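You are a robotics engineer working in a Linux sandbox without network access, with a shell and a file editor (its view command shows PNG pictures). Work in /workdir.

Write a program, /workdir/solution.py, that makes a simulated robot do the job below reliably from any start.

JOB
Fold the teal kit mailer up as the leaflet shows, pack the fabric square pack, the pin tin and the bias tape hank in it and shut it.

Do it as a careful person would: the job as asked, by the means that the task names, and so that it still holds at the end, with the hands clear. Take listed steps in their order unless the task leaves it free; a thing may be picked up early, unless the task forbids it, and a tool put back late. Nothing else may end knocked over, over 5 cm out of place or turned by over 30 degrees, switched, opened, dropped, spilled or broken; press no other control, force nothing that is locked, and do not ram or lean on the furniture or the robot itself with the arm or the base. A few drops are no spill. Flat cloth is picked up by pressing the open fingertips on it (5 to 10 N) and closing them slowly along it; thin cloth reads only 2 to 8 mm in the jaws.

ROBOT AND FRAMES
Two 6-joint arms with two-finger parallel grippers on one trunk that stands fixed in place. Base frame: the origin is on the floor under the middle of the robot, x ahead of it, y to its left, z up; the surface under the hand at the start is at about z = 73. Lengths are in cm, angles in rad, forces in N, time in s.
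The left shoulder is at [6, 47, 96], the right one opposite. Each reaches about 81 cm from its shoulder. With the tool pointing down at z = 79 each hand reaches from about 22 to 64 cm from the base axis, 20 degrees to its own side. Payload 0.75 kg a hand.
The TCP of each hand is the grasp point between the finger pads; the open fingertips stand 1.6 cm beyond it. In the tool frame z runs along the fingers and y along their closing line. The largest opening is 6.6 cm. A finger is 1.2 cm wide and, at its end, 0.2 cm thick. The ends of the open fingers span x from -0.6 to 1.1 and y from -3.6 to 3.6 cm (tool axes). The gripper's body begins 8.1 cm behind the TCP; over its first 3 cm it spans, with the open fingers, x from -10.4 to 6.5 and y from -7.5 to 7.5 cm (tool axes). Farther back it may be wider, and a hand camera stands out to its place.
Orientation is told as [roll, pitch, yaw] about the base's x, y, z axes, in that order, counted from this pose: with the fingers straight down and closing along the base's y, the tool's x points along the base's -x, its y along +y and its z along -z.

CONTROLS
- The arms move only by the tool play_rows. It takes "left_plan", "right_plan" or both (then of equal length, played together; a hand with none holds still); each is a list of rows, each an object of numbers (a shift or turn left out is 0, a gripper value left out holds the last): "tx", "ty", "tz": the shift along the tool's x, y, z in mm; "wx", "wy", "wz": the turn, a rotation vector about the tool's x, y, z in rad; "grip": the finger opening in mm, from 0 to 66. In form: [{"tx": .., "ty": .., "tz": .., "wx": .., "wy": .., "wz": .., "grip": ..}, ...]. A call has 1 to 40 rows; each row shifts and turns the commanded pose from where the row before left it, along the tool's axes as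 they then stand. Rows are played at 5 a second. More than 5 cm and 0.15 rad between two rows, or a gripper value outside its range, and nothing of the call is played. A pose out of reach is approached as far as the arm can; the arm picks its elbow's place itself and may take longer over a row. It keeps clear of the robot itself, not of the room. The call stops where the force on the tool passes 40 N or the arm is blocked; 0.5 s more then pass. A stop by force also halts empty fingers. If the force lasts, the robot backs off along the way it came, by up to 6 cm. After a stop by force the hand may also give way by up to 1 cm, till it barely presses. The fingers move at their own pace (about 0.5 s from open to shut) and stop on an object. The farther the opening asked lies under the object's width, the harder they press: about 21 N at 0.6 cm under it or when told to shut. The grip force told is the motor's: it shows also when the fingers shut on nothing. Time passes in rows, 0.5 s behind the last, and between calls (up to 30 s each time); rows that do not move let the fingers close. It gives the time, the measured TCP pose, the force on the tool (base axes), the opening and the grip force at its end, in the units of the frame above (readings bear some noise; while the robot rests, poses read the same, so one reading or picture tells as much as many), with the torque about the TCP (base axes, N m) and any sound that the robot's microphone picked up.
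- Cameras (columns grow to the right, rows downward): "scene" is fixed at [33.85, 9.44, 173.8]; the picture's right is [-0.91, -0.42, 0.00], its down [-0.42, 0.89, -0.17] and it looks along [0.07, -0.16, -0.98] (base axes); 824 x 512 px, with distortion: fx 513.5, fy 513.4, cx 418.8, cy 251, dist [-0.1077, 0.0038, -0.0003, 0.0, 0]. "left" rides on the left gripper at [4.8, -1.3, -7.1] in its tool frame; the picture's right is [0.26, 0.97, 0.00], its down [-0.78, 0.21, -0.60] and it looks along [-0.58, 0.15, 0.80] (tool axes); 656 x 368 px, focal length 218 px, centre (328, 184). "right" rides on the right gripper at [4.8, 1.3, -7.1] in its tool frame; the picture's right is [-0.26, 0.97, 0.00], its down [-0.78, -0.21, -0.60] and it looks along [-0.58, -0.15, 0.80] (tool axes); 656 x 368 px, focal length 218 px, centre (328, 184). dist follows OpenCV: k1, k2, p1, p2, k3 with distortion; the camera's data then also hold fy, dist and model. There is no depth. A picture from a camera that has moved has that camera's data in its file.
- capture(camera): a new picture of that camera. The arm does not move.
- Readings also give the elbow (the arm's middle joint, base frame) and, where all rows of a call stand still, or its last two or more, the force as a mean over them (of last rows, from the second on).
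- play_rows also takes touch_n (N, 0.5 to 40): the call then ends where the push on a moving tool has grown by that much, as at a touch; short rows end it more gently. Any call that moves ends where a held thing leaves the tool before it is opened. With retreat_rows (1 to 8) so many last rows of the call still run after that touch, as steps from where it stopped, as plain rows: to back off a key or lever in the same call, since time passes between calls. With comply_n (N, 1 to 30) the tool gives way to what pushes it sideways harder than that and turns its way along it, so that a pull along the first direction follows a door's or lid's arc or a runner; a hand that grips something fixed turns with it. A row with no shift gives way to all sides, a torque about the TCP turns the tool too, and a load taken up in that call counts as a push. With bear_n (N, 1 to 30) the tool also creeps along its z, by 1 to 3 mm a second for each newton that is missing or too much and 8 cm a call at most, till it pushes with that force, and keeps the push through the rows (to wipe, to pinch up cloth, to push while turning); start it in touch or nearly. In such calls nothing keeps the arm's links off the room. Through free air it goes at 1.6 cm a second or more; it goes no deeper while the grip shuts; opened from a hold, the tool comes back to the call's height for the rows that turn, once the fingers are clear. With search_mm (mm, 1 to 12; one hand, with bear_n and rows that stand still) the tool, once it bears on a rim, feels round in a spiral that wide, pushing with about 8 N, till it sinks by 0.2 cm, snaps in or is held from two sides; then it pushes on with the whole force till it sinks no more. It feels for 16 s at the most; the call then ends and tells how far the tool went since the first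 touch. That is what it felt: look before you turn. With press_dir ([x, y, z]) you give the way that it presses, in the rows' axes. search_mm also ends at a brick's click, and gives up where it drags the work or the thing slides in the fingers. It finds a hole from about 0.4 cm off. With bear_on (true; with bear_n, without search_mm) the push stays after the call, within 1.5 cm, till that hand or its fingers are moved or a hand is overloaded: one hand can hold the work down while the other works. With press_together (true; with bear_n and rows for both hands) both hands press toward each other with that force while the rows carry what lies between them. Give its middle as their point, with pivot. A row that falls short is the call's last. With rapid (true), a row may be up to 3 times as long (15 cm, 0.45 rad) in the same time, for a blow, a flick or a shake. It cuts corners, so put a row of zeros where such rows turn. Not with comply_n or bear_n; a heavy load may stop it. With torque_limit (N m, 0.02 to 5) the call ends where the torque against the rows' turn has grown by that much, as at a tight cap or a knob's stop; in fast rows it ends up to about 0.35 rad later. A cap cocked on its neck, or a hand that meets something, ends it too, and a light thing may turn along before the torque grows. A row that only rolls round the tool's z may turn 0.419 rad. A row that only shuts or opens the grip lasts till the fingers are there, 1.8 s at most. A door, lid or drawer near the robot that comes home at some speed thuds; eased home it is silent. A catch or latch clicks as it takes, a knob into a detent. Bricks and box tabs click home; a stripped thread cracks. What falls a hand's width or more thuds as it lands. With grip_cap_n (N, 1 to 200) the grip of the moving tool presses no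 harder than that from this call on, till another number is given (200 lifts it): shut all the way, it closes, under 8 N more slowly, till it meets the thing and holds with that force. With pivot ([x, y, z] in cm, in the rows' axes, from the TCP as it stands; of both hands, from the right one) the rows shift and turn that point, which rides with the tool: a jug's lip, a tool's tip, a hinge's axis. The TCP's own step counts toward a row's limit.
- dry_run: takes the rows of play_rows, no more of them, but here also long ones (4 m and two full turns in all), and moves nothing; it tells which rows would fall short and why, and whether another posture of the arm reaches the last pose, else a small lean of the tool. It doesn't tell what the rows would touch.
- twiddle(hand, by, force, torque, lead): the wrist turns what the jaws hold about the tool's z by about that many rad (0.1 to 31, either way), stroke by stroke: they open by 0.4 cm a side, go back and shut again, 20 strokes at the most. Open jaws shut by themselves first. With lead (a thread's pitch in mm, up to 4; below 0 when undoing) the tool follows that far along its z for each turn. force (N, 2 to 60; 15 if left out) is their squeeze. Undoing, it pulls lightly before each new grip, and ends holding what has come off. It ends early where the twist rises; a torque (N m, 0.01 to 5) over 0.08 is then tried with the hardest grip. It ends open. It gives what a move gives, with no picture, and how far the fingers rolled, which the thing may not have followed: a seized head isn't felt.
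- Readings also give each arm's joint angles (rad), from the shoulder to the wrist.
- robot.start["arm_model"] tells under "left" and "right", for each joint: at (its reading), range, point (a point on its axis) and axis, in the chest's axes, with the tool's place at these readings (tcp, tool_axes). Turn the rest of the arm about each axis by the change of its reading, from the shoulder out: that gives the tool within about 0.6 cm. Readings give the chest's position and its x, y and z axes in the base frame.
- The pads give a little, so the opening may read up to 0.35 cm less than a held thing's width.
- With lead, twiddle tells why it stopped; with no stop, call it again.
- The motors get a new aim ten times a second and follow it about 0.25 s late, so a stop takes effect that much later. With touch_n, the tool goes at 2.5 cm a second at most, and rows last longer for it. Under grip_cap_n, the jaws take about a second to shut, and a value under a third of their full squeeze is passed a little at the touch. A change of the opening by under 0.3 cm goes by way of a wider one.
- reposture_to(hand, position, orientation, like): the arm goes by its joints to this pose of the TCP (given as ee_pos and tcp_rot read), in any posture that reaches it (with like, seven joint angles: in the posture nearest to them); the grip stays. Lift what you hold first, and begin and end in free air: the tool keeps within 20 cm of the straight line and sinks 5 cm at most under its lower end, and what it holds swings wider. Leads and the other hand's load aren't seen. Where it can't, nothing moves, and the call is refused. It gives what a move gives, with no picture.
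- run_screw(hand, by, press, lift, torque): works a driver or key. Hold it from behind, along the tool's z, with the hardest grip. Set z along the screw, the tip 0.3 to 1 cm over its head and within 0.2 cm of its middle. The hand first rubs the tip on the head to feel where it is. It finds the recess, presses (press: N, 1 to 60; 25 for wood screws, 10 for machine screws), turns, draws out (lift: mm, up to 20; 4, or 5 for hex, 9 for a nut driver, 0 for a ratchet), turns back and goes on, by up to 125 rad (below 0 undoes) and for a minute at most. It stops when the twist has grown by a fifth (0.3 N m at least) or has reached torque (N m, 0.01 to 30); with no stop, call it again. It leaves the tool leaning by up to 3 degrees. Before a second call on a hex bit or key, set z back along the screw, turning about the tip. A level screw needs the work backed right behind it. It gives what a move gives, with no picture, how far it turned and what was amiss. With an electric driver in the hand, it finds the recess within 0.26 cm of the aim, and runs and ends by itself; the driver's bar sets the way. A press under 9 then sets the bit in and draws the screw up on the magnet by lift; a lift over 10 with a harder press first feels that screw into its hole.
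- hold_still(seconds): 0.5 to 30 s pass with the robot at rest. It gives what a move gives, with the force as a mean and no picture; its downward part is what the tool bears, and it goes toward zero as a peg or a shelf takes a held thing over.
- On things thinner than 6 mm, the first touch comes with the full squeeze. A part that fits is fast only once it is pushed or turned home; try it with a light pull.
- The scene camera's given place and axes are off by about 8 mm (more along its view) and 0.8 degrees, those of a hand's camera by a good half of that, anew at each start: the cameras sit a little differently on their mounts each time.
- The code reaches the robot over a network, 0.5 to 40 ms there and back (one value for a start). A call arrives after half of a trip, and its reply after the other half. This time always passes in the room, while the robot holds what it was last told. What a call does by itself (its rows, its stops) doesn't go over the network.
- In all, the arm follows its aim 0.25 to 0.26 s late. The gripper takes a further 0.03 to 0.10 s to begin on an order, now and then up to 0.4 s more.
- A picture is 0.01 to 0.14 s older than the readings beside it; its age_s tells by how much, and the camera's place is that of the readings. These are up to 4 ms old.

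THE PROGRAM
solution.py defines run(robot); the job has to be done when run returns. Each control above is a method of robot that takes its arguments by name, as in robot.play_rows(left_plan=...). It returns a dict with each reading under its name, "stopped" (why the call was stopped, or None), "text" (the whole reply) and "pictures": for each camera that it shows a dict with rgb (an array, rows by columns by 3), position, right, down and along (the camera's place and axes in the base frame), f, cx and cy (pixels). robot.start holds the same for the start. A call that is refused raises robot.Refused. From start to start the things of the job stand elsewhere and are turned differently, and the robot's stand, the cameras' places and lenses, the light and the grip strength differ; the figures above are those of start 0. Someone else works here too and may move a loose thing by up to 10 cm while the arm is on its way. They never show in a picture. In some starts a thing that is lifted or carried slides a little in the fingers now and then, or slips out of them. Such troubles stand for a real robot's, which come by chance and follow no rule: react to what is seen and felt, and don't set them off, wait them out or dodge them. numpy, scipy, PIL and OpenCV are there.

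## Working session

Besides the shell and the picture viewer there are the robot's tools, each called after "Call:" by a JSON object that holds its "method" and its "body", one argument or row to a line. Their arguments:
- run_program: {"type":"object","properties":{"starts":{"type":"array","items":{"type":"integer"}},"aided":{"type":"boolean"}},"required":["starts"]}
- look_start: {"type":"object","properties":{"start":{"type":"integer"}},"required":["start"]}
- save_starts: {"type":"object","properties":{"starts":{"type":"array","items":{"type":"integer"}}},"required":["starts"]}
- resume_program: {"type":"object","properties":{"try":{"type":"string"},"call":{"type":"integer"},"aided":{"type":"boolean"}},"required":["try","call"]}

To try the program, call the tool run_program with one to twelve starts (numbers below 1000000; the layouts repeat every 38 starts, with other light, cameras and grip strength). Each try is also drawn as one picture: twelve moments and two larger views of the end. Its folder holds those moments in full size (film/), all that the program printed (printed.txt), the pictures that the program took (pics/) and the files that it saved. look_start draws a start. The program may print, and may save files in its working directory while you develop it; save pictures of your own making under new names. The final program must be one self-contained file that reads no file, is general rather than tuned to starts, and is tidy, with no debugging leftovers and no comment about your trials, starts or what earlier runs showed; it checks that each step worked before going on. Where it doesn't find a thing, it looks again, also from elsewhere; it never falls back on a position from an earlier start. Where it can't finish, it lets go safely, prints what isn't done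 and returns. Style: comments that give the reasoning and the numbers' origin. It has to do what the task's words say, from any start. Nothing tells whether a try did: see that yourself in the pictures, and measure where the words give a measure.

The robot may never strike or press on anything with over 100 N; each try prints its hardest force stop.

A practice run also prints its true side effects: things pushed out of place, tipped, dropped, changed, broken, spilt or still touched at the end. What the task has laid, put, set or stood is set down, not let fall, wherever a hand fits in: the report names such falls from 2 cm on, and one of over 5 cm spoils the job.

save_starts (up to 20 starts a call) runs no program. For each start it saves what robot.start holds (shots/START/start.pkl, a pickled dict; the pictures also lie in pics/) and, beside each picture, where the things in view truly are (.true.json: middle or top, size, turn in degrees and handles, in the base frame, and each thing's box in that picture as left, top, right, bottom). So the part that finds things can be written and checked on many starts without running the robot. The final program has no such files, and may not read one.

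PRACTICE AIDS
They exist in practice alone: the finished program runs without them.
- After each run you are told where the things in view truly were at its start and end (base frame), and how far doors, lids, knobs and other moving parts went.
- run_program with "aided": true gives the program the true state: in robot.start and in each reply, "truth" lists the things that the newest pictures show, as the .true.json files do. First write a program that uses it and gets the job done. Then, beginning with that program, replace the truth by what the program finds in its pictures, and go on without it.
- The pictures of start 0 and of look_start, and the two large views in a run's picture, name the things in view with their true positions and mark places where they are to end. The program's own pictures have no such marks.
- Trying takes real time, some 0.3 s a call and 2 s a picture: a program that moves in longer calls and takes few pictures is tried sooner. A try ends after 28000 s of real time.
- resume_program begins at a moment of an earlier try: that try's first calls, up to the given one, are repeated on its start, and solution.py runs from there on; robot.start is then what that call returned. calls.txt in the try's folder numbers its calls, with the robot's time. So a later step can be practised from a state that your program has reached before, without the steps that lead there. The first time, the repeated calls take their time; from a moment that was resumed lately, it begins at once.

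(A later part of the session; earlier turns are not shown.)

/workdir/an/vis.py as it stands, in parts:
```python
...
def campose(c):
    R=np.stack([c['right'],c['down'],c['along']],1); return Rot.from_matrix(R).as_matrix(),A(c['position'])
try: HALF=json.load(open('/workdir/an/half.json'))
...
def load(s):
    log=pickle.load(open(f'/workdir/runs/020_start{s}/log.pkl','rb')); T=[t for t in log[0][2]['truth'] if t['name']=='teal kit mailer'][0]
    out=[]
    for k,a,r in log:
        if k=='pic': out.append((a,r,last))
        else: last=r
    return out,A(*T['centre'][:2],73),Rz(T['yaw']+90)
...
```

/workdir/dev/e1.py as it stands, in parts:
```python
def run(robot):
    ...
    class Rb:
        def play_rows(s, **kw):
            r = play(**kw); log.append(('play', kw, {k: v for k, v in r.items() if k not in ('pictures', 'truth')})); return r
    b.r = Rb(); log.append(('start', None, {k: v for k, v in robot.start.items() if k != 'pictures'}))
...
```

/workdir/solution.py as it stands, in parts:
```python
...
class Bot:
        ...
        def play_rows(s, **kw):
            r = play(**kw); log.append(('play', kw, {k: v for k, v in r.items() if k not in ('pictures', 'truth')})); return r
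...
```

```bash
mkdir -p /workdir/src && cd /workdir/src && cat > a_geom.py <<'E'
import cv2
import numpy as np
from scipy.ndimage import map_coordinates
from scipy.spatial.transform import Rotation

# ---------------------------------------------------------------- geometry

X, Y, Z = np.eye(3)
SIDES = {'left': 1, 'right': -1}


def vec(*numbers):
    return np.array(numbers, float)


def unit(v):
    return v / np.linalg.norm(v)


def sind(degrees):
    return np.sin(np.radians(degrees))


def cosd(degrees):
    return np.cos(np.radians(degrees))


def spin(rotvec):
    """Rotation matrix of a rotation vector (rad)."""
    return cv2.Rodrigues(np.array(rotvec, float))[0]


def turn(axis, degrees):
    return spin(np.radians(degrees) * axis)


def rotvec_of(matrix):
    return Rotation.from_matrix(matrix).as_rotvec()


def attitude(yaw=0, du=0, dv=0):
    """Tool axes: fingers down and closing along the second axis, turned by yaw,
    then leaned so that the hand's body moves du and dv degrees along the first two axes."""
    return spin(np.radians([-dv, du, 0])) @ turn(Z, yaw) @ np.diag([-1., 1., -1.])


# ---------------------------------------------------------------- arm kinematics

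# Link sizes as robot.start['arm_model'] gives them (cm). The model's third joint is a dummy.
UPPER_ARM, FOREARM, HAND = vec(5.955, 0, 30), 30., 20.
JOINT_LOW = vec(-3.05, -1.81, .25, -3.05, -1.83, -3.05)  # the elbow is straight at 0.196
JOINT_HIGH = vec(3.05, 1.22, 3.1, 3.05, 2.19, 3.05)
LINK_TO_TOOL = np.array([[0, 0, 1.], [0, 1, 0], [-1, 0, 0]])


def shoulder(side):
    return vec(6, 47 * SIDES[side], 96)


def read_joints(side, reading):
    """The six joint angles, signed so that both arms share one model."""
    q = np.array(reading[side + '_joint angles'])[[0, 1, 3, 4, 5, 6]]
    return q * [-1, 1, 1, -1, 1, -1] if side == 'left' else q


def forward(side, q):
    """TCP, tool axes, and a point on and the direction of each joint's axis."""
    base = spin(q[0] * Z)
    upper = base @ spin(q[1] * Y)
    fore = upper @ spin((q[2] - np.pi / 2) * Y)
    rolled = fore @ spin(q[3] * X)
    hand = rolled @ spin(q[4] * Y)
    top = shoulder(side)
    elbow = top + upper @ UPPER_ARM
    wrist = elbow + FOREARM * fore[:, 0]
    points = np.array([top, top, elbow, wrist, wrist, wrist])
    axes = np.array([Z, base[:, 1], base[:, 1], fore[:, 0], rolled[:, 1], hand[:, 0]])
    return wrist + HAND * hand[:, 0], hand @ spin(q[5] * X) @ LINK_TO_TOOL, points, axes


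def inverse(side, tcp, axes, near=None):
    """Joint angles for a tool pose; of the wrist's two solutions the one closer to near."""
    wrist = tcp - HAND * axes[:, 2] - shoulder(side)
    upper = np.linalg.norm(UPPER_ARM)
    span = min(np.linalg.norm(wrist), upper + FOREARM - 1e-3)
    azimuth = np.arctan2(wrist[1], wrist[0])
    slope = np.arctan2(wrist[2], np.hypot(*wrist[:2]))
    upper_slope = slope + np.arccos((upper ** 2 + span ** 2 - FOREARM ** 2) / (2 * upper * span))
    fore_slope = slope - np.arccos((FOREARM ** 2 + span ** 2 - upper ** 2) / (2 * FOREARM * span))
    fore = spin(azimuth * Z) @ spin(-fore_slope * Y)
    along = fore.T @ axes[:, 2]
    pitch, roll = np.arccos(np.clip(along[0], -1, 1)), np.arctan2(along[1], -along[2])
    across = (fore @ spin(roll * X) @ spin(pitch * Y)).T @ axes[:, 1]
    lift = np.arctan2(UPPER_ARM[2], UPPER_ARM[0]) - upper_slope
    q = vec(azimuth, lift, np.pi / 2 - fore_slope - lift, roll, pitch, np.arctan2(across[2], across[1]))
    if near is None:
        return q
    flipped = q * [1, 1, 1, 1, -1, 1] + [0, 0, 0, np.pi, 0, np.pi]
    return min((near + (k - near + np.pi) % (2 * np.pi) - np.pi for k in (q, flipped)),
               key=lambda k: np.abs(k - near).sum())


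def joint_margin(side, tcp, axes):
    """How far (rad) the tightest joint is from its limit at this pose; below 0 is out of reach."""
    q = inverse(side, tcp, axes)
    return min((q - JOINT_LOW).min(), (JOINT_HIGH - q).min())


E
cat > b_model.py <<'E'
# ---------------------------------------------------------------- the mailer's shape

# Mailer frame: origin on the table under the middle of the base, u toward the lid, v to the left.
# The outlines (cm) were measured on the flat blank. The creases lie in the card's middle plane.
TABLE_Z, CARD = 73., .3


class Panel:
    def __init__(self, name, parent, hinge, outward, outline):
        self.name, self.parent = name, parent
        self.hinge, self.outward = vec(*hinge, CARD / 2), vec(*outward, 0)
        self.axis = np.cross(self.outward, Z)  # a positive angle folds the panel up
        corners = np.array([(u, v, CARD / 2) for u, v in outline])
        if np.cross(corners[1] - corners[0], corners[2] - corners[1])[2] < 0:
            corners = corners[::-1]
        self.corners = corners
        self.edges = np.roll(corners, -1, 0) - corners
        self.normals = np.array([unit(np.cross(edge, Z)) for edge in self.edges])

    def on_crease(self, *points):
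        return self.parent and all(abs((p - self.hinge) @ self.outward) < .01 for p in points)


def make_panels():
    def both(half):
        return half + [(u, -v) for u, v in reversed(half)]

    panels = [Panel('base', None, (0, 0), (1, 0), both([(-5.65, 9.3), (5.65, 9.3)])),
              Panel('front', 'base', (-5.65, 0), (-1, 0), both([(-11.85, 9), (-5.65, 9)])),
              Panel('back', 'base', (5.65, 0), (1, 0), both([(5.65, 9), (12, 9)])),
              Panel('lid', 'back', (12, 0), (1, 0), both([(12, 8.2), (23.05, 8.2)])),
              Panel('tuck', 'lid', (23.05, 0), (1, 0),
                    both([(23.05, 7.75), (26.55, 7.75), (27.65, 7.45), (28.45, 6.65), (28.75, 5.55)]))]
    for side, s in SIDES.items():
        for name, parent, crease, outline in (
                ('front ear', 'front', 9, [(-11.65, 9), (-11.52, 11.65), (-10.17, 14.13),
                                           (-6.35, 14.13), (-6, 13.8), (-6, 9)]),
                ('back ear', 'back', 9, [(11.75, 9), (11.6, 11.7), (10.2, 14.13),
                                         (6.35, 14.13), (6, 13.8), (6, 9)]),
                ('outer', 'base', 9.3, [(-5.77, 9.3), (-5.77, 15.65), (5.77, 15.65), (5.77, 9.3)]),
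                ('top', side + ' outer', 15.65, [(-5.35, 15.65), (-5.33, 16.4), (5.33, 16.4), (5.35, 15.65)]),
                ('inner', side + ' top', 16.4, [(-5.33, 16.4), (-5.02, 22.37), (5.02, 22.37), (5.33, 16.4)]),
                ('wing', 'lid', 8.2, [(12.25, 8.2), (12.7, 9.6), (13.4, 10.7), (14.4, 11.7), (15.6, 12.65),
                                      (17, 13.57), (20.5, 13.57), (22.38, 8.2)])):
            panels.append(Panel(f'{side} {name}', parent, (0, s * crease), (0, s), [(u, s * v) for u, v in outline]))
    return panels


PANELS = make_panels()
INDEX = {panel.name: i for i, panel in enumerate(PANELS)}


def lineage(i):
    """The panel's number and those of all panels between it and the base."""
    return [i] + lineage(INDEX[PANELS[i].parent]) if i else []


CARRIED_BY = np.array([[j in lineage(i) for j in range(len(PANELS))] for i in range(len(PANELS))])


def edge_samples(step=.4):
    """Points on all cut edges and creases: panel, place, outward normal, and whether it is a cut."""
    samples = []
    for i, panel in enumerate(PANELS):
        children = [p for p in PANELS if p.parent == panel.name]
        for start, edge, normal in zip(panel.corners, panel.edges, panel.normals):
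            if any(child.on_crease(start, start + edge) for child in children):
                continue
            count = max(1, int(np.linalg.norm(edge) / step))
            for point in start + np.outer((np.arange(count) + .5) / count, edge):
                in_notch = point[0] < -11 and abs(point[1]) < 1.3
                on_tab = abs(point[1]) > 22.3 and 1.8 < abs(point[0]) < 4.1
                if panel.on_crease(start, start + edge):
                    samples += [(i, point, normal, False), (i, point, -normal, False)]
                elif not in_notch and not on_tab:
                    samples.append((i, point, normal, True))
    return [np.array(column) for column in zip(*samples)]


def place_panels(origin, axes, angles):
    """Rotation and shift that take each panel from the flat blank to its place."""
    rotations, shifts = [axes], [origin]
    for panel, angle in zip(PANELS[1:], angles[1:]):
        parent = INDEX[panel.parent]
        rotation = rotations[parent] @ turn(panel.axis, angle)
        rotations.append(rotation)
        shifts.append(shifts[parent] + (rotations[parent] - rotation) @ panel.hinge)
    return np.array(rotations), np.array(shifts)


def cast_rays(placed, eye, points, grow=0.):
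    """For each panel and point: where the ray from the eye meets the panel (1 = at the point), or inf."""
    hits = []
    for panel, rotation, shift in zip(PANELS, *placed):
        start, ways = (eye - shift) @ rotation, (points - eye) @ rotation
        t = (CARD / 2 - start[2]) / (ways[:, 2] + 1e-12)
        beyond = (start + t[:, None] * ways) @ panel.normals.T - (panel.corners * panel.normals).sum(1)
        hits.append(np.where((t > 0) & (beyond.max(1) < grow), t, np.inf))
    return np.array(hits)


E
cat > c_vision.py <<'E'
# ---------------------------------------------------------------- seeing

class View:
    """One picture with its camera's data, white-balanced on the table."""

    def __init__(self, name, reply):
        self.name, self.data = name, reply['pictures'][name]
        self.eye = np.array(self.data['position'], float)
        axes = np.stack([self.data[k] for k in ('right', 'down', 'along')], 1)
        self.axes = Rotation.from_matrix(axes).as_matrix()
        self.joints = read_joints(name, reply) if name in SIDES else None
        rgb = self.data['rgb'].astype(np.float32)
        # The table is the largest thing that is bright in all three colours. It is cream, not grey.
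        dimmest = rgb.min(2)
        table = (dimmest >= np.percentile(dimmest, 80)) & (dimmest <= np.percentile(dimmest, 95))
        self.rgb = rgb / np.maximum(np.median(rgb[table], 0), 60) * np.float32([1, .97, .88])
        red, green = cv2.GaussianBlur(self.rgb, (0, 0), .6).transpose(2, 0, 1)[:2]
        self.teal = (green - red) / (green + red + .15)  # about 0.3 on the card, under 0.05 elsewhere
        self.red = red

    def pixels(self, pose, points):
        """Pixel coordinates and depth of points, seen from the pose (axes, eye)."""
        local = (points - pose[1]) @ pose[0]
        depth = local[..., 2]
        x, y = (local[..., k] / np.maximum(depth, .5) for k in (0, 1))
        data = self.data
        if 'dist' in data:
            k1, k2, p1, p2, k3 = data['dist']
            r2 = np.minimum(x * x + y * y, 1.5)
            radial = 1 + k1 * r2 + k2 * r2 ** 2 + k3 * r2 ** 3
            x, y = (x * radial + 2 * p1 * x * y + p2 * (r2 + 2 * x * x),
                    y * radial + 2 * p2 * x * y + p1 * (r2 + 2 * y * y))
        return np.stack([data['cx'] + data['f'] * x, data['cy'] + data.get('fy', data['f']) * y], -1) - .5, depth

    def sample(self, image, pixels, outside=0.):
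        return map_coordinates(image, [pixels[..., 1], pixels[..., 0]], order=1, cval=outside)

    def votes(self):
        """1 on card, -1 on anything else that is bright, 0 on the dark robot, which may hide either."""
        return np.where(self.teal > .15, 1, np.where(self.red > .45, -1, 0)).astype(np.float32)

    def find_edges(self, pixels, normals, reach):
        """Along each normal, the offset (px) of the sharpest step from teal to something lighter."""
        steps = np.arange(-np.ceil(reach.max()) - 2, np.ceil(reach.max()) + 2.1, .5)
        lines = pixels[:, None] + steps[None, :, None] * normals[:, None]
        teal, red = self.sample(self.teal, lines, np.nan), self.sample(self.red, lines, np.nan)
        lighter = (red[:, 8:] > red[:, :-8] + .05) & (red[:, 8:] > .36)  # the fingers are darker than 0.36
        drop = np.where(lighter & (teal[:, :-8] > .15), teal[:, :-8] - teal[:, 8:], 0)
        drop *= np.clip(1.2 - .5 * (steps[4:-4] / reach[:, None]) ** 2, 0, 1) * (np.abs(steps[4:-4]) <= reach[:, None])
        best, rows = drop.argmax(1), np.arange(len(pixels))
        # Blur mixes colours linearly, so the edge lies where green minus red is at half height.
        window = self.sample(self.rgb[..., 1] - self.rgb[..., 0], lines[rows[:, None], best[:, None] + np.arange(9)])
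        share = np.clip((window - window[:, -1:]) / np.maximum(window[:, :1] - window[:, -1:], 1e-3), 0, 1)
        return steps[best] + .5 * (share.sum(1) - .5), drop[rows, best] > .13


class Tracker:
    """Kalman filter over all that the pictures of the mailer tell.

    The motors' readings are off by a constant angle in each joint, which puts the fingertips
    up to 1 cm from where they are read, and the cameras sit askew. The blank's outline is known,
    so each picture of it corrects these errors along with its own pose and crease angles.
    Lengths are in cm and angles in degrees.
    """
    JOINTS = {'right': slice(0, 6), 'left': slice(6, 12)}
    MOUNT = {'right': slice(12, 18), 'left': slice(18, 24), 'scene': slice(24, 30)}
    JITTER = slice(30, 36)  # what one picture's camera pose has beyond the model
    POSE = slice(36, 42)    # x, y, z, roll, pitch, yaw of the mailer
    CREASES = 42            # then one angle for each panel

    def __init__(self):
        hand_mount, scene_mount = [.3] * 3 + [.3] * 3, [.8] * 3 + [1.2] * 3
        spread = [1.6] * 12 + hand_mount * 2 + scene_mount + [0] * 6 + [0, 0, .01, .02, .02, 0] + [.1] * len(PANELS)
        self.cov = np.diag(np.square(spread)) + 1e-8 * np.eye(len(spread))
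        self.state = np.zeros(len(spread))
        self.state[self.POSE] = 33, -15, TABLE_Z, 0, 0, 0
        self.samples = edge_samples()

    def offsets(self, side):
        return np.radians(self.state[self.JOINTS[side]])

    def frame(self, state=None):
        pose = (self.state if state is None else state)[self.POSE]
        return pose[:3].copy(), turn(Z, pose[5]) @ turn(Y, pose[4]) @ turn(X, pose[3])

    def pose(self):
        return self.state[self.POSE][[0, 1, 5]]

    def angle(self, name):
        return self.state[self.CREASES + INDEX[name]]

    def doubt(self, name):
        return np.sqrt(self.cov.diagonal()[self.CREASES + INDEX[name]])

    def placed(self, state=None):
        state = self.state if state is None else state
        return place_panels(*self.frame(state), state[self.CREASES:])

    def reset(self, i, value, spread):
        self.state[i] = value
        self.cov[i, :] = self.cov[:, i] = 0
        self.cov[i, i] = spread ** 2

    def expect(self, name, angle, spread):
        self.reset(self.CREASES + INDEX[name], angle, spread)

    def loosen(self, shift, yaw):
        """The mailer may have slid."""
        for i, spread in zip((0, 1, 5), (shift, shift, yaw)):
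            self.cov[self.POSE.start + i, self.POSE.start + i] += spread ** 2

    def camera(self, view, state=None):
        """The camera's true axes and place, and the axes of the joints that carry it."""
        state = self.state if state is None else state
        axes, eye, joints = view.axes, view.eye, None
        if view.name in SIDES:
            tcp, tool = forward(view.name, view.joints)[:2]
            true_tcp, true_tool, *joints = forward(view.name, view.joints + np.radians(state[self.JOINTS[view.name]]))
            axes, eye = true_tool @ tool.T @ axes, true_tcp + true_tool @ tool.T @ (eye - tcp)
        error = state[self.MOUNT[view.name]] + state[self.JITTER]
        return axes @ spin(np.radians(error[:3])), eye + axes @ error[3:], joints

    def visible_edges(self, view, state):
        """The samples at which the picture should show teal ending: panel, flat point, flat way outward."""
        axes, eye, _ = self.camera(view, state)
        placed = self.placed(state)
        owner, flat, normal, cut = self.samples
        rotation, shift = placed[0][owner], placed[1][owner]
        sight = flat - np.einsum('nji,nj->ni', rotation, eye - shift)
        distance = np.linalg.norm(sight, axis=1)
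        sight /= distance[:, None]
        along = np.cross(Z, normal)
        across = np.cross(along, sight)
        across /= np.linalg.norm(across, axis=1)[:, None] + 1e-9
        across *= np.where((across * normal).sum(1) < 0, -1, 1)[:, None]
        # Only the card's faces are teal, its cut edges are brown. A crease is rounded.
        flat = flat + CARD / 2 * np.where(cut[:, None], -np.sign(sight[:, 2:]) * Z, across)
        points = np.einsum('nij,nj->ni', rotation, flat) + shift
        outward = np.einsum('nij,nj->ni', rotation, across)
        hits = cast_rays(placed, eye, points, .15)
        hits[owner, np.arange(len(owner))] = np.inf
        hidden = hits.min(0) < 1 - .5 / distance
        pixel = distance / view.data['f']
        clear = np.isinf(cast_rays(placed, eye, points + outward * (.2 + 2 * pixel)[:, None], .1).min(0))
        brown = cut & (-(sight * normal).sum(1) * CARD > 2.2 * pixel)
        broad = ~cut | (np.abs(sight[:, 2]) > .12)
        pixels, depth = view.pixels((axes, eye), points)
        inside = (depth > 3) & (pixels > 4).all(1) & (pixels < np.array(view.teal.shape[::-1]) - 5).all(1)
        keep = inside & ~hidden & (clear | brown) & broad & (np.abs((sight * along).sum(1)) < .95)
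        return owner[keep], flat[keep], across[keep], along[keep]

    def predict(self, view, state, owner, flat, across, along):
        """Pixels and picture normals of edge samples, and how the state moves them along those normals."""
        axes, eye, joints = self.camera(view, state)
        rotations, shifts = self.placed(state)
        points, across, along = (np.einsum('nij,nj->ni', rotations[owner], k) for k in (flat, across, along))
        points = points + shifts[owner]
        pixels = view.pixels((axes, eye), points)[0]
        slope = np.stack([view.pixels((axes, eye), points + .01 * k)[0] - pixels for k in (X, Y, Z)], 2) / .01
        normals = np.einsum('nij,nj->ni', slope, along)[:, ::-1] * [1, -1]
        normals /= np.linalg.norm(normals, axis=1)[:, None]
        normals *= np.sign(np.einsum('ni,nij,nj->n', normals, slope, across))[:, None]
        pull = np.einsum('ni,nij->nj', normals, slope)
        moment = np.cross(points, pull)

        def swing(pivots, directions):
            return np.radians(moment @ directions.T - pull @ np.cross(directions, pivots).T)

        jacobian = np.zeros((len(points), len(state)))
        jacobian[:, self.MOUNT[view.name]] = jacobian[:, self.JITTER] = -np.hstack([swing(eye, axes.T), pull @ axes])
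        if joints:
            jacobian[:, self.JOINTS[view.name]] = -swing(*joints)
        jacobian[:, self.POSE] = np.hstack([pull, swing(shifts[0], rotations[0].T)])
        pivots = np.einsum('nij,nj->ni', rotations, [p.hinge for p in PANELS]) + shifts
        directions = np.einsum('nij,nj->ni', rotations, [p.axis for p in PANELS])
        jacobian[:, self.CREASES:] = swing(pivots, directions) * CARRIED_BY[owner]
        return pixels, normals, jacobian

    def update(self, view):
        """Fit the state to the picture's edges. Returns how many fit, and their share of those found."""
        for i, spread in zip(range(self.JITTER.start, self.JITTER.stop), [.12] * 3 + [.04] * 3):
            self.reset(i, 0, spread)
        state, cov, information = self.state.copy(), self.cov, np.linalg.inv(self.cov)
        fitting = found = np.zeros(0, bool)
        for widest in (40, 25, 15, 9, 5, 3, 3):
            edges = self.visible_edges(view, state)
            if len(edges[0]) < 20:
                return 0, 0.
            pixels, normals, jacobian = self.predict(view, state, *edges)
            reach = np.minimum(3 + 2.5 * np.sqrt((jacobian @ self.cov * jacobian).sum(1)), widest)
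            offset, found = view.find_edges(pixels, normals, reach)
            target = pixels + offset[:, None] * normals
            for _ in range(3):
                pixels, normals, jacobian = self.predict(view, state, *edges)
                miss = ((target - pixels) * normals).sum(1)
                # Neighbouring samples share their errors, so each counts as a third of a measurement.
                noise = np.hypot(reach / 5, .03 * np.linalg.norm(jacobian[:, self.POSE][:, :3], axis=1))
                weight = found / (1 + (miss / noise) ** 2) / (3 * noise ** 2)
                cov = np.linalg.inv(information + jacobian.T @ (weight[:, None] * jacobian))
                state = state + cov @ (jacobian.T @ (weight * miss) + information @ (self.state - state))
            fitting = found & (np.abs(miss) < 1.5 * noise)
        share = fitting.sum() / max(found.sum(), 1)
        if fitting.sum() >= 20 and share > .6:
            self.state, self.cov = state, cov
            self.state[self.JITTER] = 0
        return fitting.sum(), share

    def outlines(self, state):
        return [panel.corners @ rotation.T + shift for panel, rotation, shift in zip(PANELS, *self.placed(state))]

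    def search_pose(self, view, yaws):
        """Find the mailer anywhere on the table by its silhouette in a picture from above."""
        cell, low, size = .5, vec(-10, -85), (260, 260)
        axes, eye, _ = self.camera(view)
        grid = np.dstack([low + cell * np.indices(size).transpose(1, 2, 0), np.full(size, TABLE_Z)])
        votes = view.sample(view.votes(), view.pixels((axes, eye), grid)[0])
        best = (-np.inf,)
        for yaw in yaws:
            state = self.state.copy()
            state[self.POSE.start + 5] = yaw
            shadows = [(eye + (c - eye) * (eye[2] - TABLE_Z) / (eye[2] - c[:, 2:]))[:, :2] for c in self.outlines(state)]
            corner, far = np.vstack(shadows).min(0), np.vstack(shadows).max(0)
            shape = np.zeros(((far - corner) / cell + 2).astype(int), np.float32)
            for shadow in shadows:
                cv2.fillConvexPoly(shape, ((shadow - corner)[:, ::-1] / cell * 16).astype(np.int32), 1, shift=4)
            scores = cv2.matchTemplate(votes, shape, cv2.TM_CCORR)
            place = low + cell * np.array(np.unravel_index(scores.argmax(), scores.shape))
            best = max(best, (scores.max(), scores.max() / shape.sum(), *(self.pose()[:2] + place - corner), yaw))
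        for i, value, spread in zip((0, 1, 5), best[2:], (2., 2., 4.)):
            self.reset(self.POSE.start + i, value, spread)
        return best[1]

    def agreement(self, view, state=None):
        """Pixels of card less pixels of table within the silhouette that the state gives."""
        state = self.state if state is None else state
        pose = self.camera(view, state)[:2]
        shape = np.zeros(view.teal.shape, np.uint8)
        for corners in self.outlines(state):
            pixels, depth = view.pixels(pose, corners)
            if depth.min() > 1:
                cv2.fillConvexPoly(shape, (pixels * 16).astype(np.int32), 1, shift=4)
        return view.votes()[shape > 0]


E
cat > /workdir/an/t1.py <<'E'
import sys,pickle,time
for f in ('a_geom','b_model','c_vision'): exec(open(f'/workdir/src/{f}.py').read())
np.set_printoptions(precision=2,suppress=True,linewidth=170)
def draw(T,v):
    im=v.data['rgb'][...,::-1].copy(); e=T.visible_edges(v,T.state)
    if len(e[0]):
        px,n,J=T.predict(v,T.state,*e); o,f=v.find_edges(px,n,np.full(len(px),3.))
        for p,k,oo in zip(px,f,o): cv2.circle(im,tuple(p.round().astype(int).tolist()),1,(0,255,255) if k and abs(oo)<1 else (0,0,255),-1)
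    return im
if __name__=='__main__':
  for s in (16,18,12):
    log=pickle.load(open(f'/workdir/runs/020_start{s}/log.pkl','rb')); T=Tracker(); V=[]; last=log[0][2]
    st=pickle.load(open(f'/workdir/shots/{s}/start.pkl','rb')); V=[View(n,st) for n in ('scene','right','left')]
    for k,a,r in log:
        if k=='pic': V.append(View(a,{**last,'pictures':{a:r}}))
        else: last=r
    tr=[t for t in log[0][2]['truth'] if t['name']=='teal kit mailer'][0]
    print(s,tr['centre'],tr['yaw']+90,T.search_pose(V[0],np.arange(-45,46,3)),T.pose()); H=[]; ims=[]
    R=[v for v in V[3:] if v.name=='right']; L=[v for v in V[3:] if v.name=='left']
    order=V[:3]+[v for p in zip(R,L) for v in p]
    if s==12: order=order[:15]
    t0=time.time(); o=[]
    for v in order:
        n,sh=T.update(v); H.append(T.state.copy()); o.append(f'{n}/{sh:.2f}'); ims.append(draw(T,v))
    print(*o,time.time()-t0); print(T.pose(),T.state[:30])
    # tip error relative to the final calibration, in the mailer frame
    for k in (2,4,6,8,10,14,20):
        if k>=len(H): break
        E={}
        for v in R+L:
            tips=[]
            for x in (H[k],H[-1]):
                p,Rt=forward(v.name,v.joints+np.radians(x[T.JOINTS[v.name]]))[:2]; O,B=T.frame(x); tips.append(B.T@(p+1.6*Rt[:,2]-O))
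            E.setdefault(v.name,[]).append(tips[0]-tips[1])
        print(k,{h:np.sqrt(np.mean(np.square(e),0)) for h,e in E.items()})
    if s==16: cv2.imwrite('/workdir/tmp/a.png',np.vstack([np.hstack(ims[1+3*r:4+3*r]) for r in range(2)]))
E
cd /workdir/an; python t1.py
```

```text
16 [33.5, -4.7, 73.1] 3.0 0.6924456 [34.82 -5.33  3.  ]
279/1.00 210/1.00 147/1.00 226/0.94 186/1.00 129/0.98 149/0.94 146/0.99 118/0.96 106/1.00 78/0.99 120/0.98 100/0.96 175/0.92 147/0.98 197/0.98 59/1.00 86/0.95 111/0.93 135/0.96 165/0.91 159/0.99 154/0.97 160/0.98 174/0.99 150/0.98 138/0.97 81/0.94 205/0.92 195/0.96 102/0.87 6.616219758987427
[33.31 -4.47  3.83] [ 0.61  0.32 -0.2  -0.64 -0.44 -3.06  1.12  0.51 -0.32 -1.26  2.51 -1.32 -0.19  0.24  0.03  0.07  0.04  0.11 -0.2  -0.01 -0.07 -0.05 -0.09  0.8  -0.05 -0.66 -0.45  0.4
  1.22 -2.13]
2 {'right': array([0.25, 0.3 , 0.08]), 'left': array([0.16, 0.25, 0.7 ])}
4 {'right': array([0.16, 0.14, 0.07]), 'left': array([0.08, 0.24, 0.32])}
6 {'right': array([0.1 , 0.08, 0.04]), 'left': array([0.1 , 0.23, 0.23])}
8 {'right': array([0.04, 0.05, 0.03]), 'left': array([0.05, 0.09, 0.08])}
10 {'right': array([0.04, 0.03, 0.05]), 'left': array([0.03, 0.03, 0.01])}
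14 {'right': array([0.04, 0.02, 0.06]), 'left': array([0.02, 0.02, 0.04])}
20 {'right': array([0.01, 0.02, 0.04]), 'left': array([0.01, 0.01, 0.01])}
18 [32.2, -9.1, 73.1] -2.0 0.8590414 [31.3  -9.79 -3.  ]
298/0.99 199/0.99 133/0.98 237/0.94 209/0.95 140/0.99 109/0.96 135/0.96 158/0.95 98/1.00 166/0.98 121/0.98 168/0.99 187/0.94 221/0.95 125/0.99 141/0.99 167/0.98 201/0.98 115/0.97 140/0.99 0/0.00 104/1.00 167/0.98 109/0.98 67/1.00 122/0.99 154/0.99 210/0.95 146/0.97 126/0.99 6.436852216720581
[32.65 -8.97 -1.39] [ 0.28  0.27 -0.42 -0.21 -1.41 -0.33  1.04 -0.12  0.37 -1.68 -0.58  2.68  0.23  0.28  0.2  -0.02 -0.3  -0.22 -0.21 -0.05  0.11 -0.31 -0.27 -0.25 -0.34 -0.89 -0.7   0.28
 -0.38  0.05]
2 {'right': array([0.46, 0.23, 0.05]), 'left': array([0.93, 0.77, 0.34])}
4 {'right': array([0.06, 0.12, 0.02]), 'left': array([0.06, 0.14, 0.02])}
6 {'right': array([0.02, 0.08, 0.06]), 'left': array([0.09, 0.1 , 0.11])}
8 {'right': array([0.01, 0.06, 0.07]), 'left': array([0.03, 0.02, 0.07])}
10 {'right': array([0.01, 0.04, 0.03]), 'left': array([0.03, 0.03, 0.06])}
14 {'right': array([0.02, 0.01, 0.03]), 'left': array([0.01, 0.02, 0.01])}
20 {'right': array([0.01, 0.  , 0.  ]), 'left': array([0.01, 0.01, 0.  ])}
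12 [38.2, -12.3, 73.1] -12.0 0.7152672 [ 37.69 -11.48 -12.  ]
296/1.00 298/0.99 55/0.98 217/0.94 182/0.96 136/0.99 156/0.95 113/0.99 139/0.95 118/1.00 247/0.96 124/1.00 61/0.92 175/0.96 163/0.95 3.770503520965576
[ 38.2  -12.11 -11.99] [-0.34 -0.14  0.03  2.07 -0.82  1.04  0.15  0.41 -0.28  1.45  1.4  -1.47 -0.13 -0.05 -0.02  0.5  -0.02  0.7  -0.62 -0.02 -0.12  0.38  0.47  0.11  0.31 -0.41 -0.59  0.92
 -0.71 -2.05]
2 {'right': array([0.32, 0.14, 0.57]), 'left': array([0.67, 0.84, 0.2 ])}
4 {'right': array([0.25, 0.14, 0.46]), 'left': array([0.18, 0.38, 0.35])}
6 {'right': array([0.02, 0.01, 0.14]), 'left': array([0.3 , 0.23, 0.34])}
8 {'right': array([0.02, 0.04, 0.1 ]), 'left': array([0.08, 0.07, 0.04])}
10 {'right': array([0.  , 0.01, 0.01]), 'left': array([0.03, 0.05, 0.03])}
14 {'right': array([0., 0., 0.]), 'left': array([0., 0., 0.])}
```

```bash
cd /workdir/src && cat > d_arms.py <<'E'
# ---------------------------------------------------------------- moving

TIP = vec(0, 0, 1.6)  # the middle between the fingertips, in the tool frame
OPEN, SHUT = 6.6, 0.

# The soft joints, fitted to readings of free moves: how far each sags (rad) under a unit of the
# arm's own weight, its friction's dead band (rad), and how far it gives (rad per N cm).
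SAG = vec(0, 8.4, 5.7, 28.6, 15.9, 25.7) / 1000
DEAD_BAND, DEAD_BAND_PER_SAG = vec(4.5, 0, 8.1, 3, 3.2, 7) / 1000, vec(0, .66, .15, 0, 0, 0)
GIVE = vec(8, 7, 7, 22, 18, 50) / 1e5


class Unfinished(Exception):
    """A step has failed for good."""


class Way:
    """A waypoint in the mailer's frame for the tool point `at`. Axes and grip (cm) left out stay as they are.
    push is a force (N) that the point is to exert there."""

    def __init__(self, point, axes=None, grip=None, at=TIP, push=(0, 0, 0)):
        self.point, self.axes, self.grip, self.at, self.push = vec(*point), axes, grip, at, vec(*push)


class Arm:
    """Turns true tool poses into rows, making up for reading errors, sag and friction."""

    def __init__(self, side, reading, tracker):
        self.side, self.tracker = side, tracker
        self.read = self.goal = read_joints(side, reading)  # where the joints are, and are meant to be
        self.lag, self.push, self.grip = np.zeros(6), np.zeros(3), OPEN
        self.aim = self.goal - self.sag(self.goal)          # what the controller is believed to be told

    def pose(self, joints=None):
        """True TCP and tool axes at these readings (by default the ones meant)."""
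        return forward(self.side, (self.goal if joints is None else joints) + self.tracker.offsets(self.side))[:2]

    def sag(self, joints):
        _, tool, points, axes = forward(self.side, joints)
        levers = (np.outer([1.81, 1.81, 0, 0, 0, 0], points[2] - points[1])
                  + np.outer([1.28, 1.28, 1.28, 0, 0, 0], points[3] - points[2]) + tool @ vec(-1.5, 0, 10))
        return SAG * (axes * np.cross(levers, -Z)).sum(1) / 30

    def expand(self, ways, frame, step):
        """Even steps through the waypoints: TCP, axes, grip and push, in the base frame."""
        origin, basis = frame
        (tcp, axes), push, grip, steps = self.pose(), self.push, self.grip, []
        for way in ways:
            start, end = tcp + axes @ way.at, origin + basis @ way.point
            twist = np.zeros(3) if way.axes is None else rotvec_of(axes.T @ basis @ way.axes)
            grip = grip if way.grip is None else way.grip
            count = int(np.ceil(max(.5, np.linalg.norm(end - start) / step - .05, np.linalg.norm(twist) / .115,
                                    np.linalg.norm(basis @ way.push - push) / 4)))
            for share in np.arange(1, count + 1) / count:
                now = axes @ spin(share * twist)
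                steps.append((start + share * (end - start) - now @ way.at, now, grip,
                              push + share * (basis @ way.push - push)))
            tcp, axes, _, push = steps[-1]
        return steps

    def row(self, tcp, axes, grip, push):
        offsets = self.tracker.offsets(self.side)
        goal = inverse(self.side, tcp, axes, self.goal + offsets) - offsets
        sag = self.sag(goal)
        band = DEAD_BAND + DEAD_BAND_PER_SAG * np.abs(sag)
        # A joint trails by its dead band. At a reversal the command crosses that band six times as fast as
        # the joint is to move, so it neither dwells there nor jumps back and forth.
        lag = np.clip(self.lag - 6 * (goal - self.goal), -band, band)
        _, _, points, joint_axes = forward(self.side, goal)
        give = GIVE * (np.cross(joint_axes, tcp + axes @ TIP - points) @ push)
        aim = goal - sag - lag + give
        (old, old_axes), (new, new_axes) = forward(self.side, self.aim)[:2], forward(self.side, aim)[:2]
        shift, twist = old_axes.T @ (new - old) * 10, rotvec_of(old_axes.T @ new_axes)
        excess = max(np.linalg.norm(shift) / 49, np.linalg.norm(twist) / .148)
        if excess > 1:  # over the limits of a row: the next one makes up for the rest
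            shift, twist = shift / excess, twist / excess
            aim = inverse(self.side, old + old_axes @ shift / 10, old_axes @ spin(twist), aim)
        self.goal, self.aim, self.lag, self.push, self.grip = goal, aim, lag, push, grip
        return dict(zip(('tx', 'ty', 'tz', 'wx', 'wy', 'wz', 'grip'), map(float, (*shift, *twist, grip * 10))))

    def error(self, at=TIP):
        """Where the tool point is, less where it is meant to be."""
        (tcp, axes), (goal, goal_axes) = self.pose(self.read), self.pose()
        return tcp + axes @ at - goal - goal_axes @ at


class Rig:
    """Both arms and the cameras. Waypoints are in the mailer's frame as last seen."""

    def __init__(self, robot):
        self.robot, self.reply, self.tracker = robot, robot.start, Tracker()
        self.arms = {side: Arm(side, robot.start, self.tracker) for side in SIDES}

    def take(self, reply):
        self.reply = reply
        for side, arm in self.arms.items():
            arm.read = read_joints(side, reply)
        return reply

    def play(self, paths, step=3., free=False, frame=None, **options):
        """Move the hands along their waypoints together. Returns whether they got through.
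        free says that they end in free air, where any miss is an error of the believed aim."""
        frame = frame or self.tracker.frame()
        steps = {side: self.arms[side].expand(ways, frame, step) for side, ways in paths.items()}
        count = max(map(len, steps.values()))
        for first in range(0, count, 40):
            plans = {side + '_plan': [self.arms[side].row(*todo[min(k, len(todo) - 1)])
                                      for k in range(first, min(count, first + 40))] for side, todo in steps.items()}
            reply = self.take(self.robot.play_rows(**plans, **options))
            if reply['stopped']:
                for arm in (self.arms[side] for side in paths):  # the controller starts anew from where it is
                    arm.goal = arm.aim = arm.read
                    arm.push = np.zeros(3)
                return False
        if free:
            for arm in (self.arms[side] for side in paths):
                far = np.linalg.norm(arm.error()) > .6
                arm.aim = arm.aim + (1 if far else .6) * (arm.read - arm.goal)
        return True

    def move(self, side, *ways, **options):
        return self.play({side: ways}, **options)

    def where(self, side, at=TIP, meant=False):
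        """A tool point and the tool's axes in the mailer's frame."""
        arm, (origin, basis) = self.arms[side], self.tracker.frame()
        tcp, axes = arm.pose(arm.goal if meant else arm.read)
        return basis.T @ (tcp + axes @ at - origin), basis.T @ axes

    def view(self, camera):
        return View(camera, self.take(self.robot.capture(camera=camera)))

    def look(self, camera):
        return self.tracker.update(self.view(camera))


E
cat > x_dev.py <<'E'
# ================= development only
import pickle, base64, zlib
np.set_printoptions(precision=2, suppress=True, linewidth=200)
def abbr(n): return ''.join(w[0] for w in n.split()).upper()
class Counter:
    def __init__(s, robot): s.r = robot; s.n = 0; s.start = robot.start; s.Refused = robot.Refused; s.log = []
    def __getattr__(s, k):
        def f(**kw):
            s.n += 1; r = getattr(s.r, k)(**kw); return r
        return f
class Dev(Rig):
    verbose = True
    def __init__(s, robot):
        super().__init__(Counter(robot)); s.last_tr = {}; s.views = []; s.saved = {}
        if CHECKPOINT:
            s.robot.n, s.tracker.state, s.tracker.cov, arms, extra = pickle.loads(zlib.decompress(base64.b64decode(CHECKPOINT)))
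            for h in SIDES: s.arms[h].__dict__.update(arms[h])
            s.__dict__.update(extra)
    def take(s, r):
        return super().take(r)
    def mark(s, name=''):
        if name: print('==', name, 'call', s.robot.n)
        extra = {k: v for k, v in s.__dict__.items() if k not in ('robot', 'reply', 'tracker', 'arms', 'last_tr', 'views', 'saved', 'verbose')}
        s.saved[s.robot.n] = base64.b64encode(zlib.compress(pickle.dumps((s.robot.n, s.tracker.state, s.tracker.cov, {h: {k: v for k, v in a.__dict__.items() if k != 'tracker'} for h, a in s.arms.items()}, extra)))).decode()
    def dump(s):
        pickle.dump(s.saved, open('marks.pkl', 'wb')); pickle.dump(s.views, open('views.pkl', 'wb'))
    def tr(s, r, full=False):
        o = ''
        for t in r.get('truth') or []:
            n = t['name'].replace('teal kit mailer', '').strip()
            if 'now' in t:
                n = abbr(n.replace('lid wing', 'wing').replace('outer wall', 'outer').replace('inner wall', 'inner').replace('wall top', 'top').replace(' wall', ''))
                if abs(t['now'] - s.last_tr.get(n, 0)) > 1.5 or (full and abs(t['now']) > 1.5): o += f"{n}={t['now']:.0f} "; s.last_tr[n] = t['now']
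            elif n == '':
                b = vec(*t['centre'], (t['yaw'] + 270) % 360 - 180, t['tilt'])
                if full or np.abs((b - s.last_tr.get('box', 0)) * [1, 1, 1, .15, .15]).max() > .16: o += f"|{b[0]:.1f} {b[1]:.1f} {b[2] - 73.1:.1f} y{b[3]:.0f} t{b[4]:.0f}| "; s.last_tr['box'] = b
        return o
    def play(s, paths, *a, **kw):
        ok = super().play(paths, *a, **kw); r = s.reply; B = s.tracker.frame()[1]
        notes = [l[:150] for l in r['text'].split('\n') if not any(k in l for k in ('ee_pos', 'tcp_rot', 'ft_force', 'moment', 'grip_w', 'finger_f', 'joint angles', 'joints allow', 'elbow:', 'chest', 'mean force', 'stops so far')) and not l.startswith('t: ')]
        if s.verbose or notes or not ok:
            for h, w in paths.items():
                at = w[-1].at; f = lambda v, n=1: ','.join(f'{k:.{n}f}' for k in v)
                print(s.robot.n, h[0], f(s.where(h, at)[0]), 'e', f(B.T @ s.arms[h].error(at)), 'F', f(B.T @ vec(*r[h + '_ft_force']), 0), f"g{r[h + '_grip_width']:.2f}", *notes, s.tr(r)); notes = []
        s.mark(); return ok
    def view(s, cam):
        v = super().view(cam); s.views.append((s.robot.n, cam, {k: x for k, x in v.data.items() if k != 'rgb'}, {k: x for k, x in s.reply.items() if k != 'pictures'}, s.tracker.state.copy(), s.tracker.cov.astype(np.float32))); return v
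    def est(s): return ' '.join(f"{abbr(p.name)}={s.tracker.angle(p.name):.0f}" + (f"~{s.tracker.doubt(p.name):.0f}" if s.tracker.doubt(p.name) > 3 else '') for p in PANELS[1:] if abs(s.tracker.angle(p.name)) > 1.5)
    def look(s, cam, *a, **kw):
        r = super().look(cam, *a, **kw)
        if s.verbose: print(s.robot.n, 'look', cam[0], r[0], f'{r[1]:.2f}', s.tracker.pose().round(1), s.est(), '/', s.tr(s.reply, True))
        s.mark(); return r
    def cheat(s):
        """hinge angles from the truth"""
        for p in PANELS[1:]:
            n = abbr(p.name)
            if n in s.last_tr and abs(s.last_tr[n] - s.tracker.angle(p.name)) > 2: s.tracker.expect(p.name, s.last_tr[n], 2)
def run(robot):
    rig = Dev(robot)
    try: experiment(rig)
    except Unfinished as e: print('UNFINISHED', e)
    finally: rig.dump()
E
cat > /workdir/build.py <<'E'
"""build.py exp [run call]: solution.py = library + dev hooks + experiment"""
import sys,glob,pickle
src=''.join(open(f).read() for f in sorted(glob.glob('/workdir/src/[a-w]_*.py')))
cp=''
if len(sys.argv)>2:
    cp=pickle.load(open(glob.glob(f'/workdir/runs/{sys.argv[2]}*')[0]+'/marks.pkl','rb'))[int(sys.argv[3])]
src+=f'CHECKPOINT = {cp!r}\n'+open('/workdir/src/x_dev.py').read()+open(f'/workdir/exp/{sys.argv[1]}.py').read()
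compile(src,'s','exec'); open('/workdir/solution.py','w').write(src)
E
mkdir -p /workdir/exp; cat > /workdir/exp/e2.py <<'E'
BASE = (np.zeros(3), np.eye(3))
def calibrate(rig):
    T = rig.tracker
    v = View('scene', rig.robot.start); T.search_pose(v, np.arange(-45, 46, 3)); T.update(v)
    for h in ('right', 'left'): T.update(View(h, rig.robot.start))
    park = {h: Way((30, 40 * s if s < 0 else 30, 96), attitude(), OPEN) for h, s in SIDES.items()}
    rig.play({h: [w] for h, w in park.items()}, frame=BASE, free=True); rig.look('scene')
    c = T.frame()[0]
    for h, s in (('right', -1), ('left', 1)):
        for p, a in (((2, 12, 11), (0, 0, 35)), ((6, 10, 7), (70, 0, 10)), ((4, 14, 6), (-80, -10, 35)), ((3, 14, 6), (0, 15, 0))):
            rig.move(h, Way(c + vec(*p) * [1, s, 1], attitude(a[0] * s, a[1], a[2] * s)), frame=BASE, free=True); rig.look(h)
        rig.move(h, park[h], frame=BASE, free=True)
def experiment(rig):
    calibrate(rig); rig.mark('calibrated')
    rig.move('left', Way((0, 6, 6), attitude(90, 0, 20), SHUT), Way((0, 6, 1.3)), free=True)
    rig.move('left', Way((0, 6, .5)), step=.5, free=True)
    for f in (0, 6, 12, 18):
        rig.move('left', Way((0, 6, .3), push=(0, 0, -f)), step=.5)
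    rig.look('left'); rig.mark('held')
E
cd /workdir; python build.py e2
```

```text
(no output)
```

Call:
{"method": "run_program", "body": {
  "starts": [16],
  "aided": true
}}

```text
start 16: the program crashed; ended at 3 s after 2 calls; force stops 0; side effects: none; picture: runs/021_start16/film.png
truly, at the start (base frame, cm): teal kit mailer middle [33.5, -4.7, 73.1], turned -87.0 degrees; fabric square pack middle [61.9, 16.8, 74.2], turned 91.0 degrees; teal kit mailer inside top [33.9, -4.6, 73.3], turned -87.0 degrees; pin tin middle [54.1, 17.6, 74.2], turned 82.0 degrees; bias tape hank middle [46.6, 17.3, 74.2], turned 90.0 degrees; teal kit mailer right outer wall middle [34.2, -17.1, 73.1], turned to -0.0 degrees (shut 90.0, open 0.0); teal kit mailer right wall top middle [34.4, -20.6, 73.1], turned to 0.0 degrees (shut 90.0, open 0.0); teal kit mailer right front ear middle [25.5, -16.6, 73.1], turned to -0.0 degrees (shut 90.0, open 0.0); teal kit mailer right back ear middle [42.8, -15.7, 73.1], turned to 0.0 degrees (shut 90.0, open 0.0); teal kit mailer front wall middle [24.7, -5.1, 73.1], turned to 0.0 degrees (shut 90.0, open 0.0); teal kit mailer back wall middle [42.3, -4.2, 73.1], turned to -0.0 degrees (shut 90.0, open 0.0); teal kit mailer left inner wall middle [32.4, 14.7, 73.1], turned to 0.0 degrees (shut 90.0, open 0.0); teal kit mailer left wall top middle [32.6, 11.3, 73.1], turned to 0.0 degrees (shut 90.0, open 0.0); teal kit mailer right inner wall middle [34.6, -24.1, 73.1], turned to 0.0 degrees (shut 90.0, open 0.0); teal kit mailer left outer wall middle [32.8, 7.8, 73.1], turned to -0.0 degrees (shut 90.0, open 0.0); teal kit mailer left front ear middle [24.2, 6.3, 73.1], turned to -0.0 degrees (shut 90.0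, open 0.0)
truly, at the end (base frame, cm): teal kit mailer middle [33.5, -4.7, 73.1], turned -87.0 degrees; fabric square pack middle [61.9, 16.8, 74.2], turned 91.0 degrees; teal kit mailer inside top [33.9, -4.6, 73.3], turned -87.0 degrees; pin tin middle [54.1, 17.6, 74.2], turned 82.0 degrees; bias tape hank middle [46.6, 17.3, 74.2], turned 90.0 degrees; teal kit mailer left inner wall middle [32.4, 14.7, 73.1], turned to 0.0 degrees (shut 90.0, open 0.0); teal kit mailer right inner wall middle [34.6, -24.1, 73.1], turned to 0.0 degrees (shut 90.0, open 0.0); teal kit mailer left wall top middle [32.6, 11.3, 73.1], turned to 0.0 degrees (shut 90.0, open 0.0); teal kit mailer right wall top middle [34.4, -20.6, 73.1], turned to 0.0 degrees (shut 90.0, open 0.0); teal kit mailer left outer wall middle [32.8, 7.8, 73.1], turned to -0.0 degrees (shut 90.0, open 0.0); teal kit mailer right outer wall middle [34.2, -17.1, 73.1], turned to -0.0 degrees (shut 90.0, open 0.0); teal kit mailer right front ear middle [25.5, -16.6, 73.1], turned to -0.0 degrees (shut 90.0, open 0.0); teal kit mailer left front ear middle [24.2, 6.3, 73.1], turned to -0.0 degrees (shut 90.0, open 0.0); teal kit mailer left back ear middle [41.5, 7.3, 73.1], turned to 0.0 degrees (shut 90.0, open 0.0); padded mailer middle [56.6, -47.8, 73.7], turned -87.0 degrees; teal kit mailer right back ear middle [42.8, -15.7, 73.1], turned to 0.0 degrees (shut 90.0, open 0.0)
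truly, parts that move: teal kit mailer right outer wall turns from 90 (shut) to 0 (open) degrees: -0 at the start, -0 to -0 on the way, -0 at the end; teal kit mailer right wall top turns from 90 (shut) to 0 (open) degrees: 0 at the start, 0 to 0 on the way, 0 at the end; teal kit mailer right front ear turns from 90 (shut) to 0 (open) degrees: -0 at the start, -0 to -0 on the way, -0 at the end; teal kit mailer right back ear turns from 90 (shut) to 0 (open) degrees: 0 at the start, 0 to 0 on the way, 0 at the end; teal kit mailer front wall turns from 90 (shut) to 0 (open) degrees: 0 at the start, 0 to 0 on the way, 0 at the end; teal kit mailer back wall turns from 90 (shut) to 0 (open) degrees: -0 at the start, -0 to -0 on the way, -0 at the end; teal kit mailer left inner wall turns from 90 (shut) to 0 (open) degrees: 0 at the start, 0 to 0 on the way, 0 at the end; teal kit mailer left wall top turns from 90 (shut) to 0 (open) degrees: 0 at the start, 0 to 0 on the way, 0 at the end
1 l -1.9,34.5,23.0 e 0.0,-0.1,0.0 F 6,-6,2 g6.61 |33.5 -4.7 0.0 y3 t0| 
1 r -5.2,-35.1,23.0 e 0.1,0.2,0.0 F 6,2,1 g6.62 
Traceback (most recent call last):
  File "solution.py", line 650, in run
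    try: experiment(rig)
         ~~~~~~~~~~^^^^^
  File "solution.py", line 666, in experiment
    calibrate(rig); rig.mark('calibrated')
    ~~~~~~~~~^^^^^
  File "solution.py", line 659, in calibrate
    rig.play({h: [w] for h, w in park.items()}, frame=BASE, free=True); rig.look('scene')
                                                                        ~~~~~~~~^^^^^^^^^
  File "solution.py", line 640, in look
    r = super().look(cam, *a, **kw)
  File "solution.py", line 587, in look
    return self.tracker.update(self.view(camera))
                               ~~~~~~~~~^^^^^^^^
  File "solution.py", line 637, in view
    v = super().view(cam); s.views.append((s.robot.n, cam, {k: x for k, x in v.data.items() if k != 'rgb'}, {k: x for k, x in s.reply.items() if k != 'pictures'}, s.tracker.state.copy(), s.tracker.cov.astype(np.float32))); return v
  File "solution.py", line 584, in view
    return View(camera, self.take(self.robot.capture(camera=camera)))
                        ~~~~~~~~~^^^^^^^^^^^^^^^^^^^^^^^^^^^^^^^^^^^
  File "solution.py", line 610, in take
    return super().take(r)
           ~~~~~~~~~~~~^^^
  File "solution.py", line 550, in take
    arm.read = read_joints(side, reply)
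               ~~~~~~~~~~~^^^^^^^^^^^^^
  File "solution.py", line 62, in read_joints
    q = np.array(reading[side + '_joint angles'])[[0, 1, 3, 4, 5, 6]]
                 ~~~~~~~^^^^^^^^^^^^^^^^^^^^^^^^
KeyError: 'left_joint angles'
```

```bash
cd /workdir; python - <<'E'
import re
s=open('src/d_arms.py').read()
s=s.replace("return View(camera, self.take(self.robot.capture(camera=camera)))","return View(camera, {**self.reply, **self.robot.capture(camera=camera)})")
open('src/d_arms.py','w').write(s)
s=open('src/x_dev.py').read()
s=s.replace("""        v = super().view(cam); s.views""","""        s.reply = {**s.reply, **s.robot.capture(camera=cam)}; v = View(cam, s.reply); s.views""")
open('src/x_dev.py','w').write(s)
E
python build.py e2
```

```text
(no output)
```

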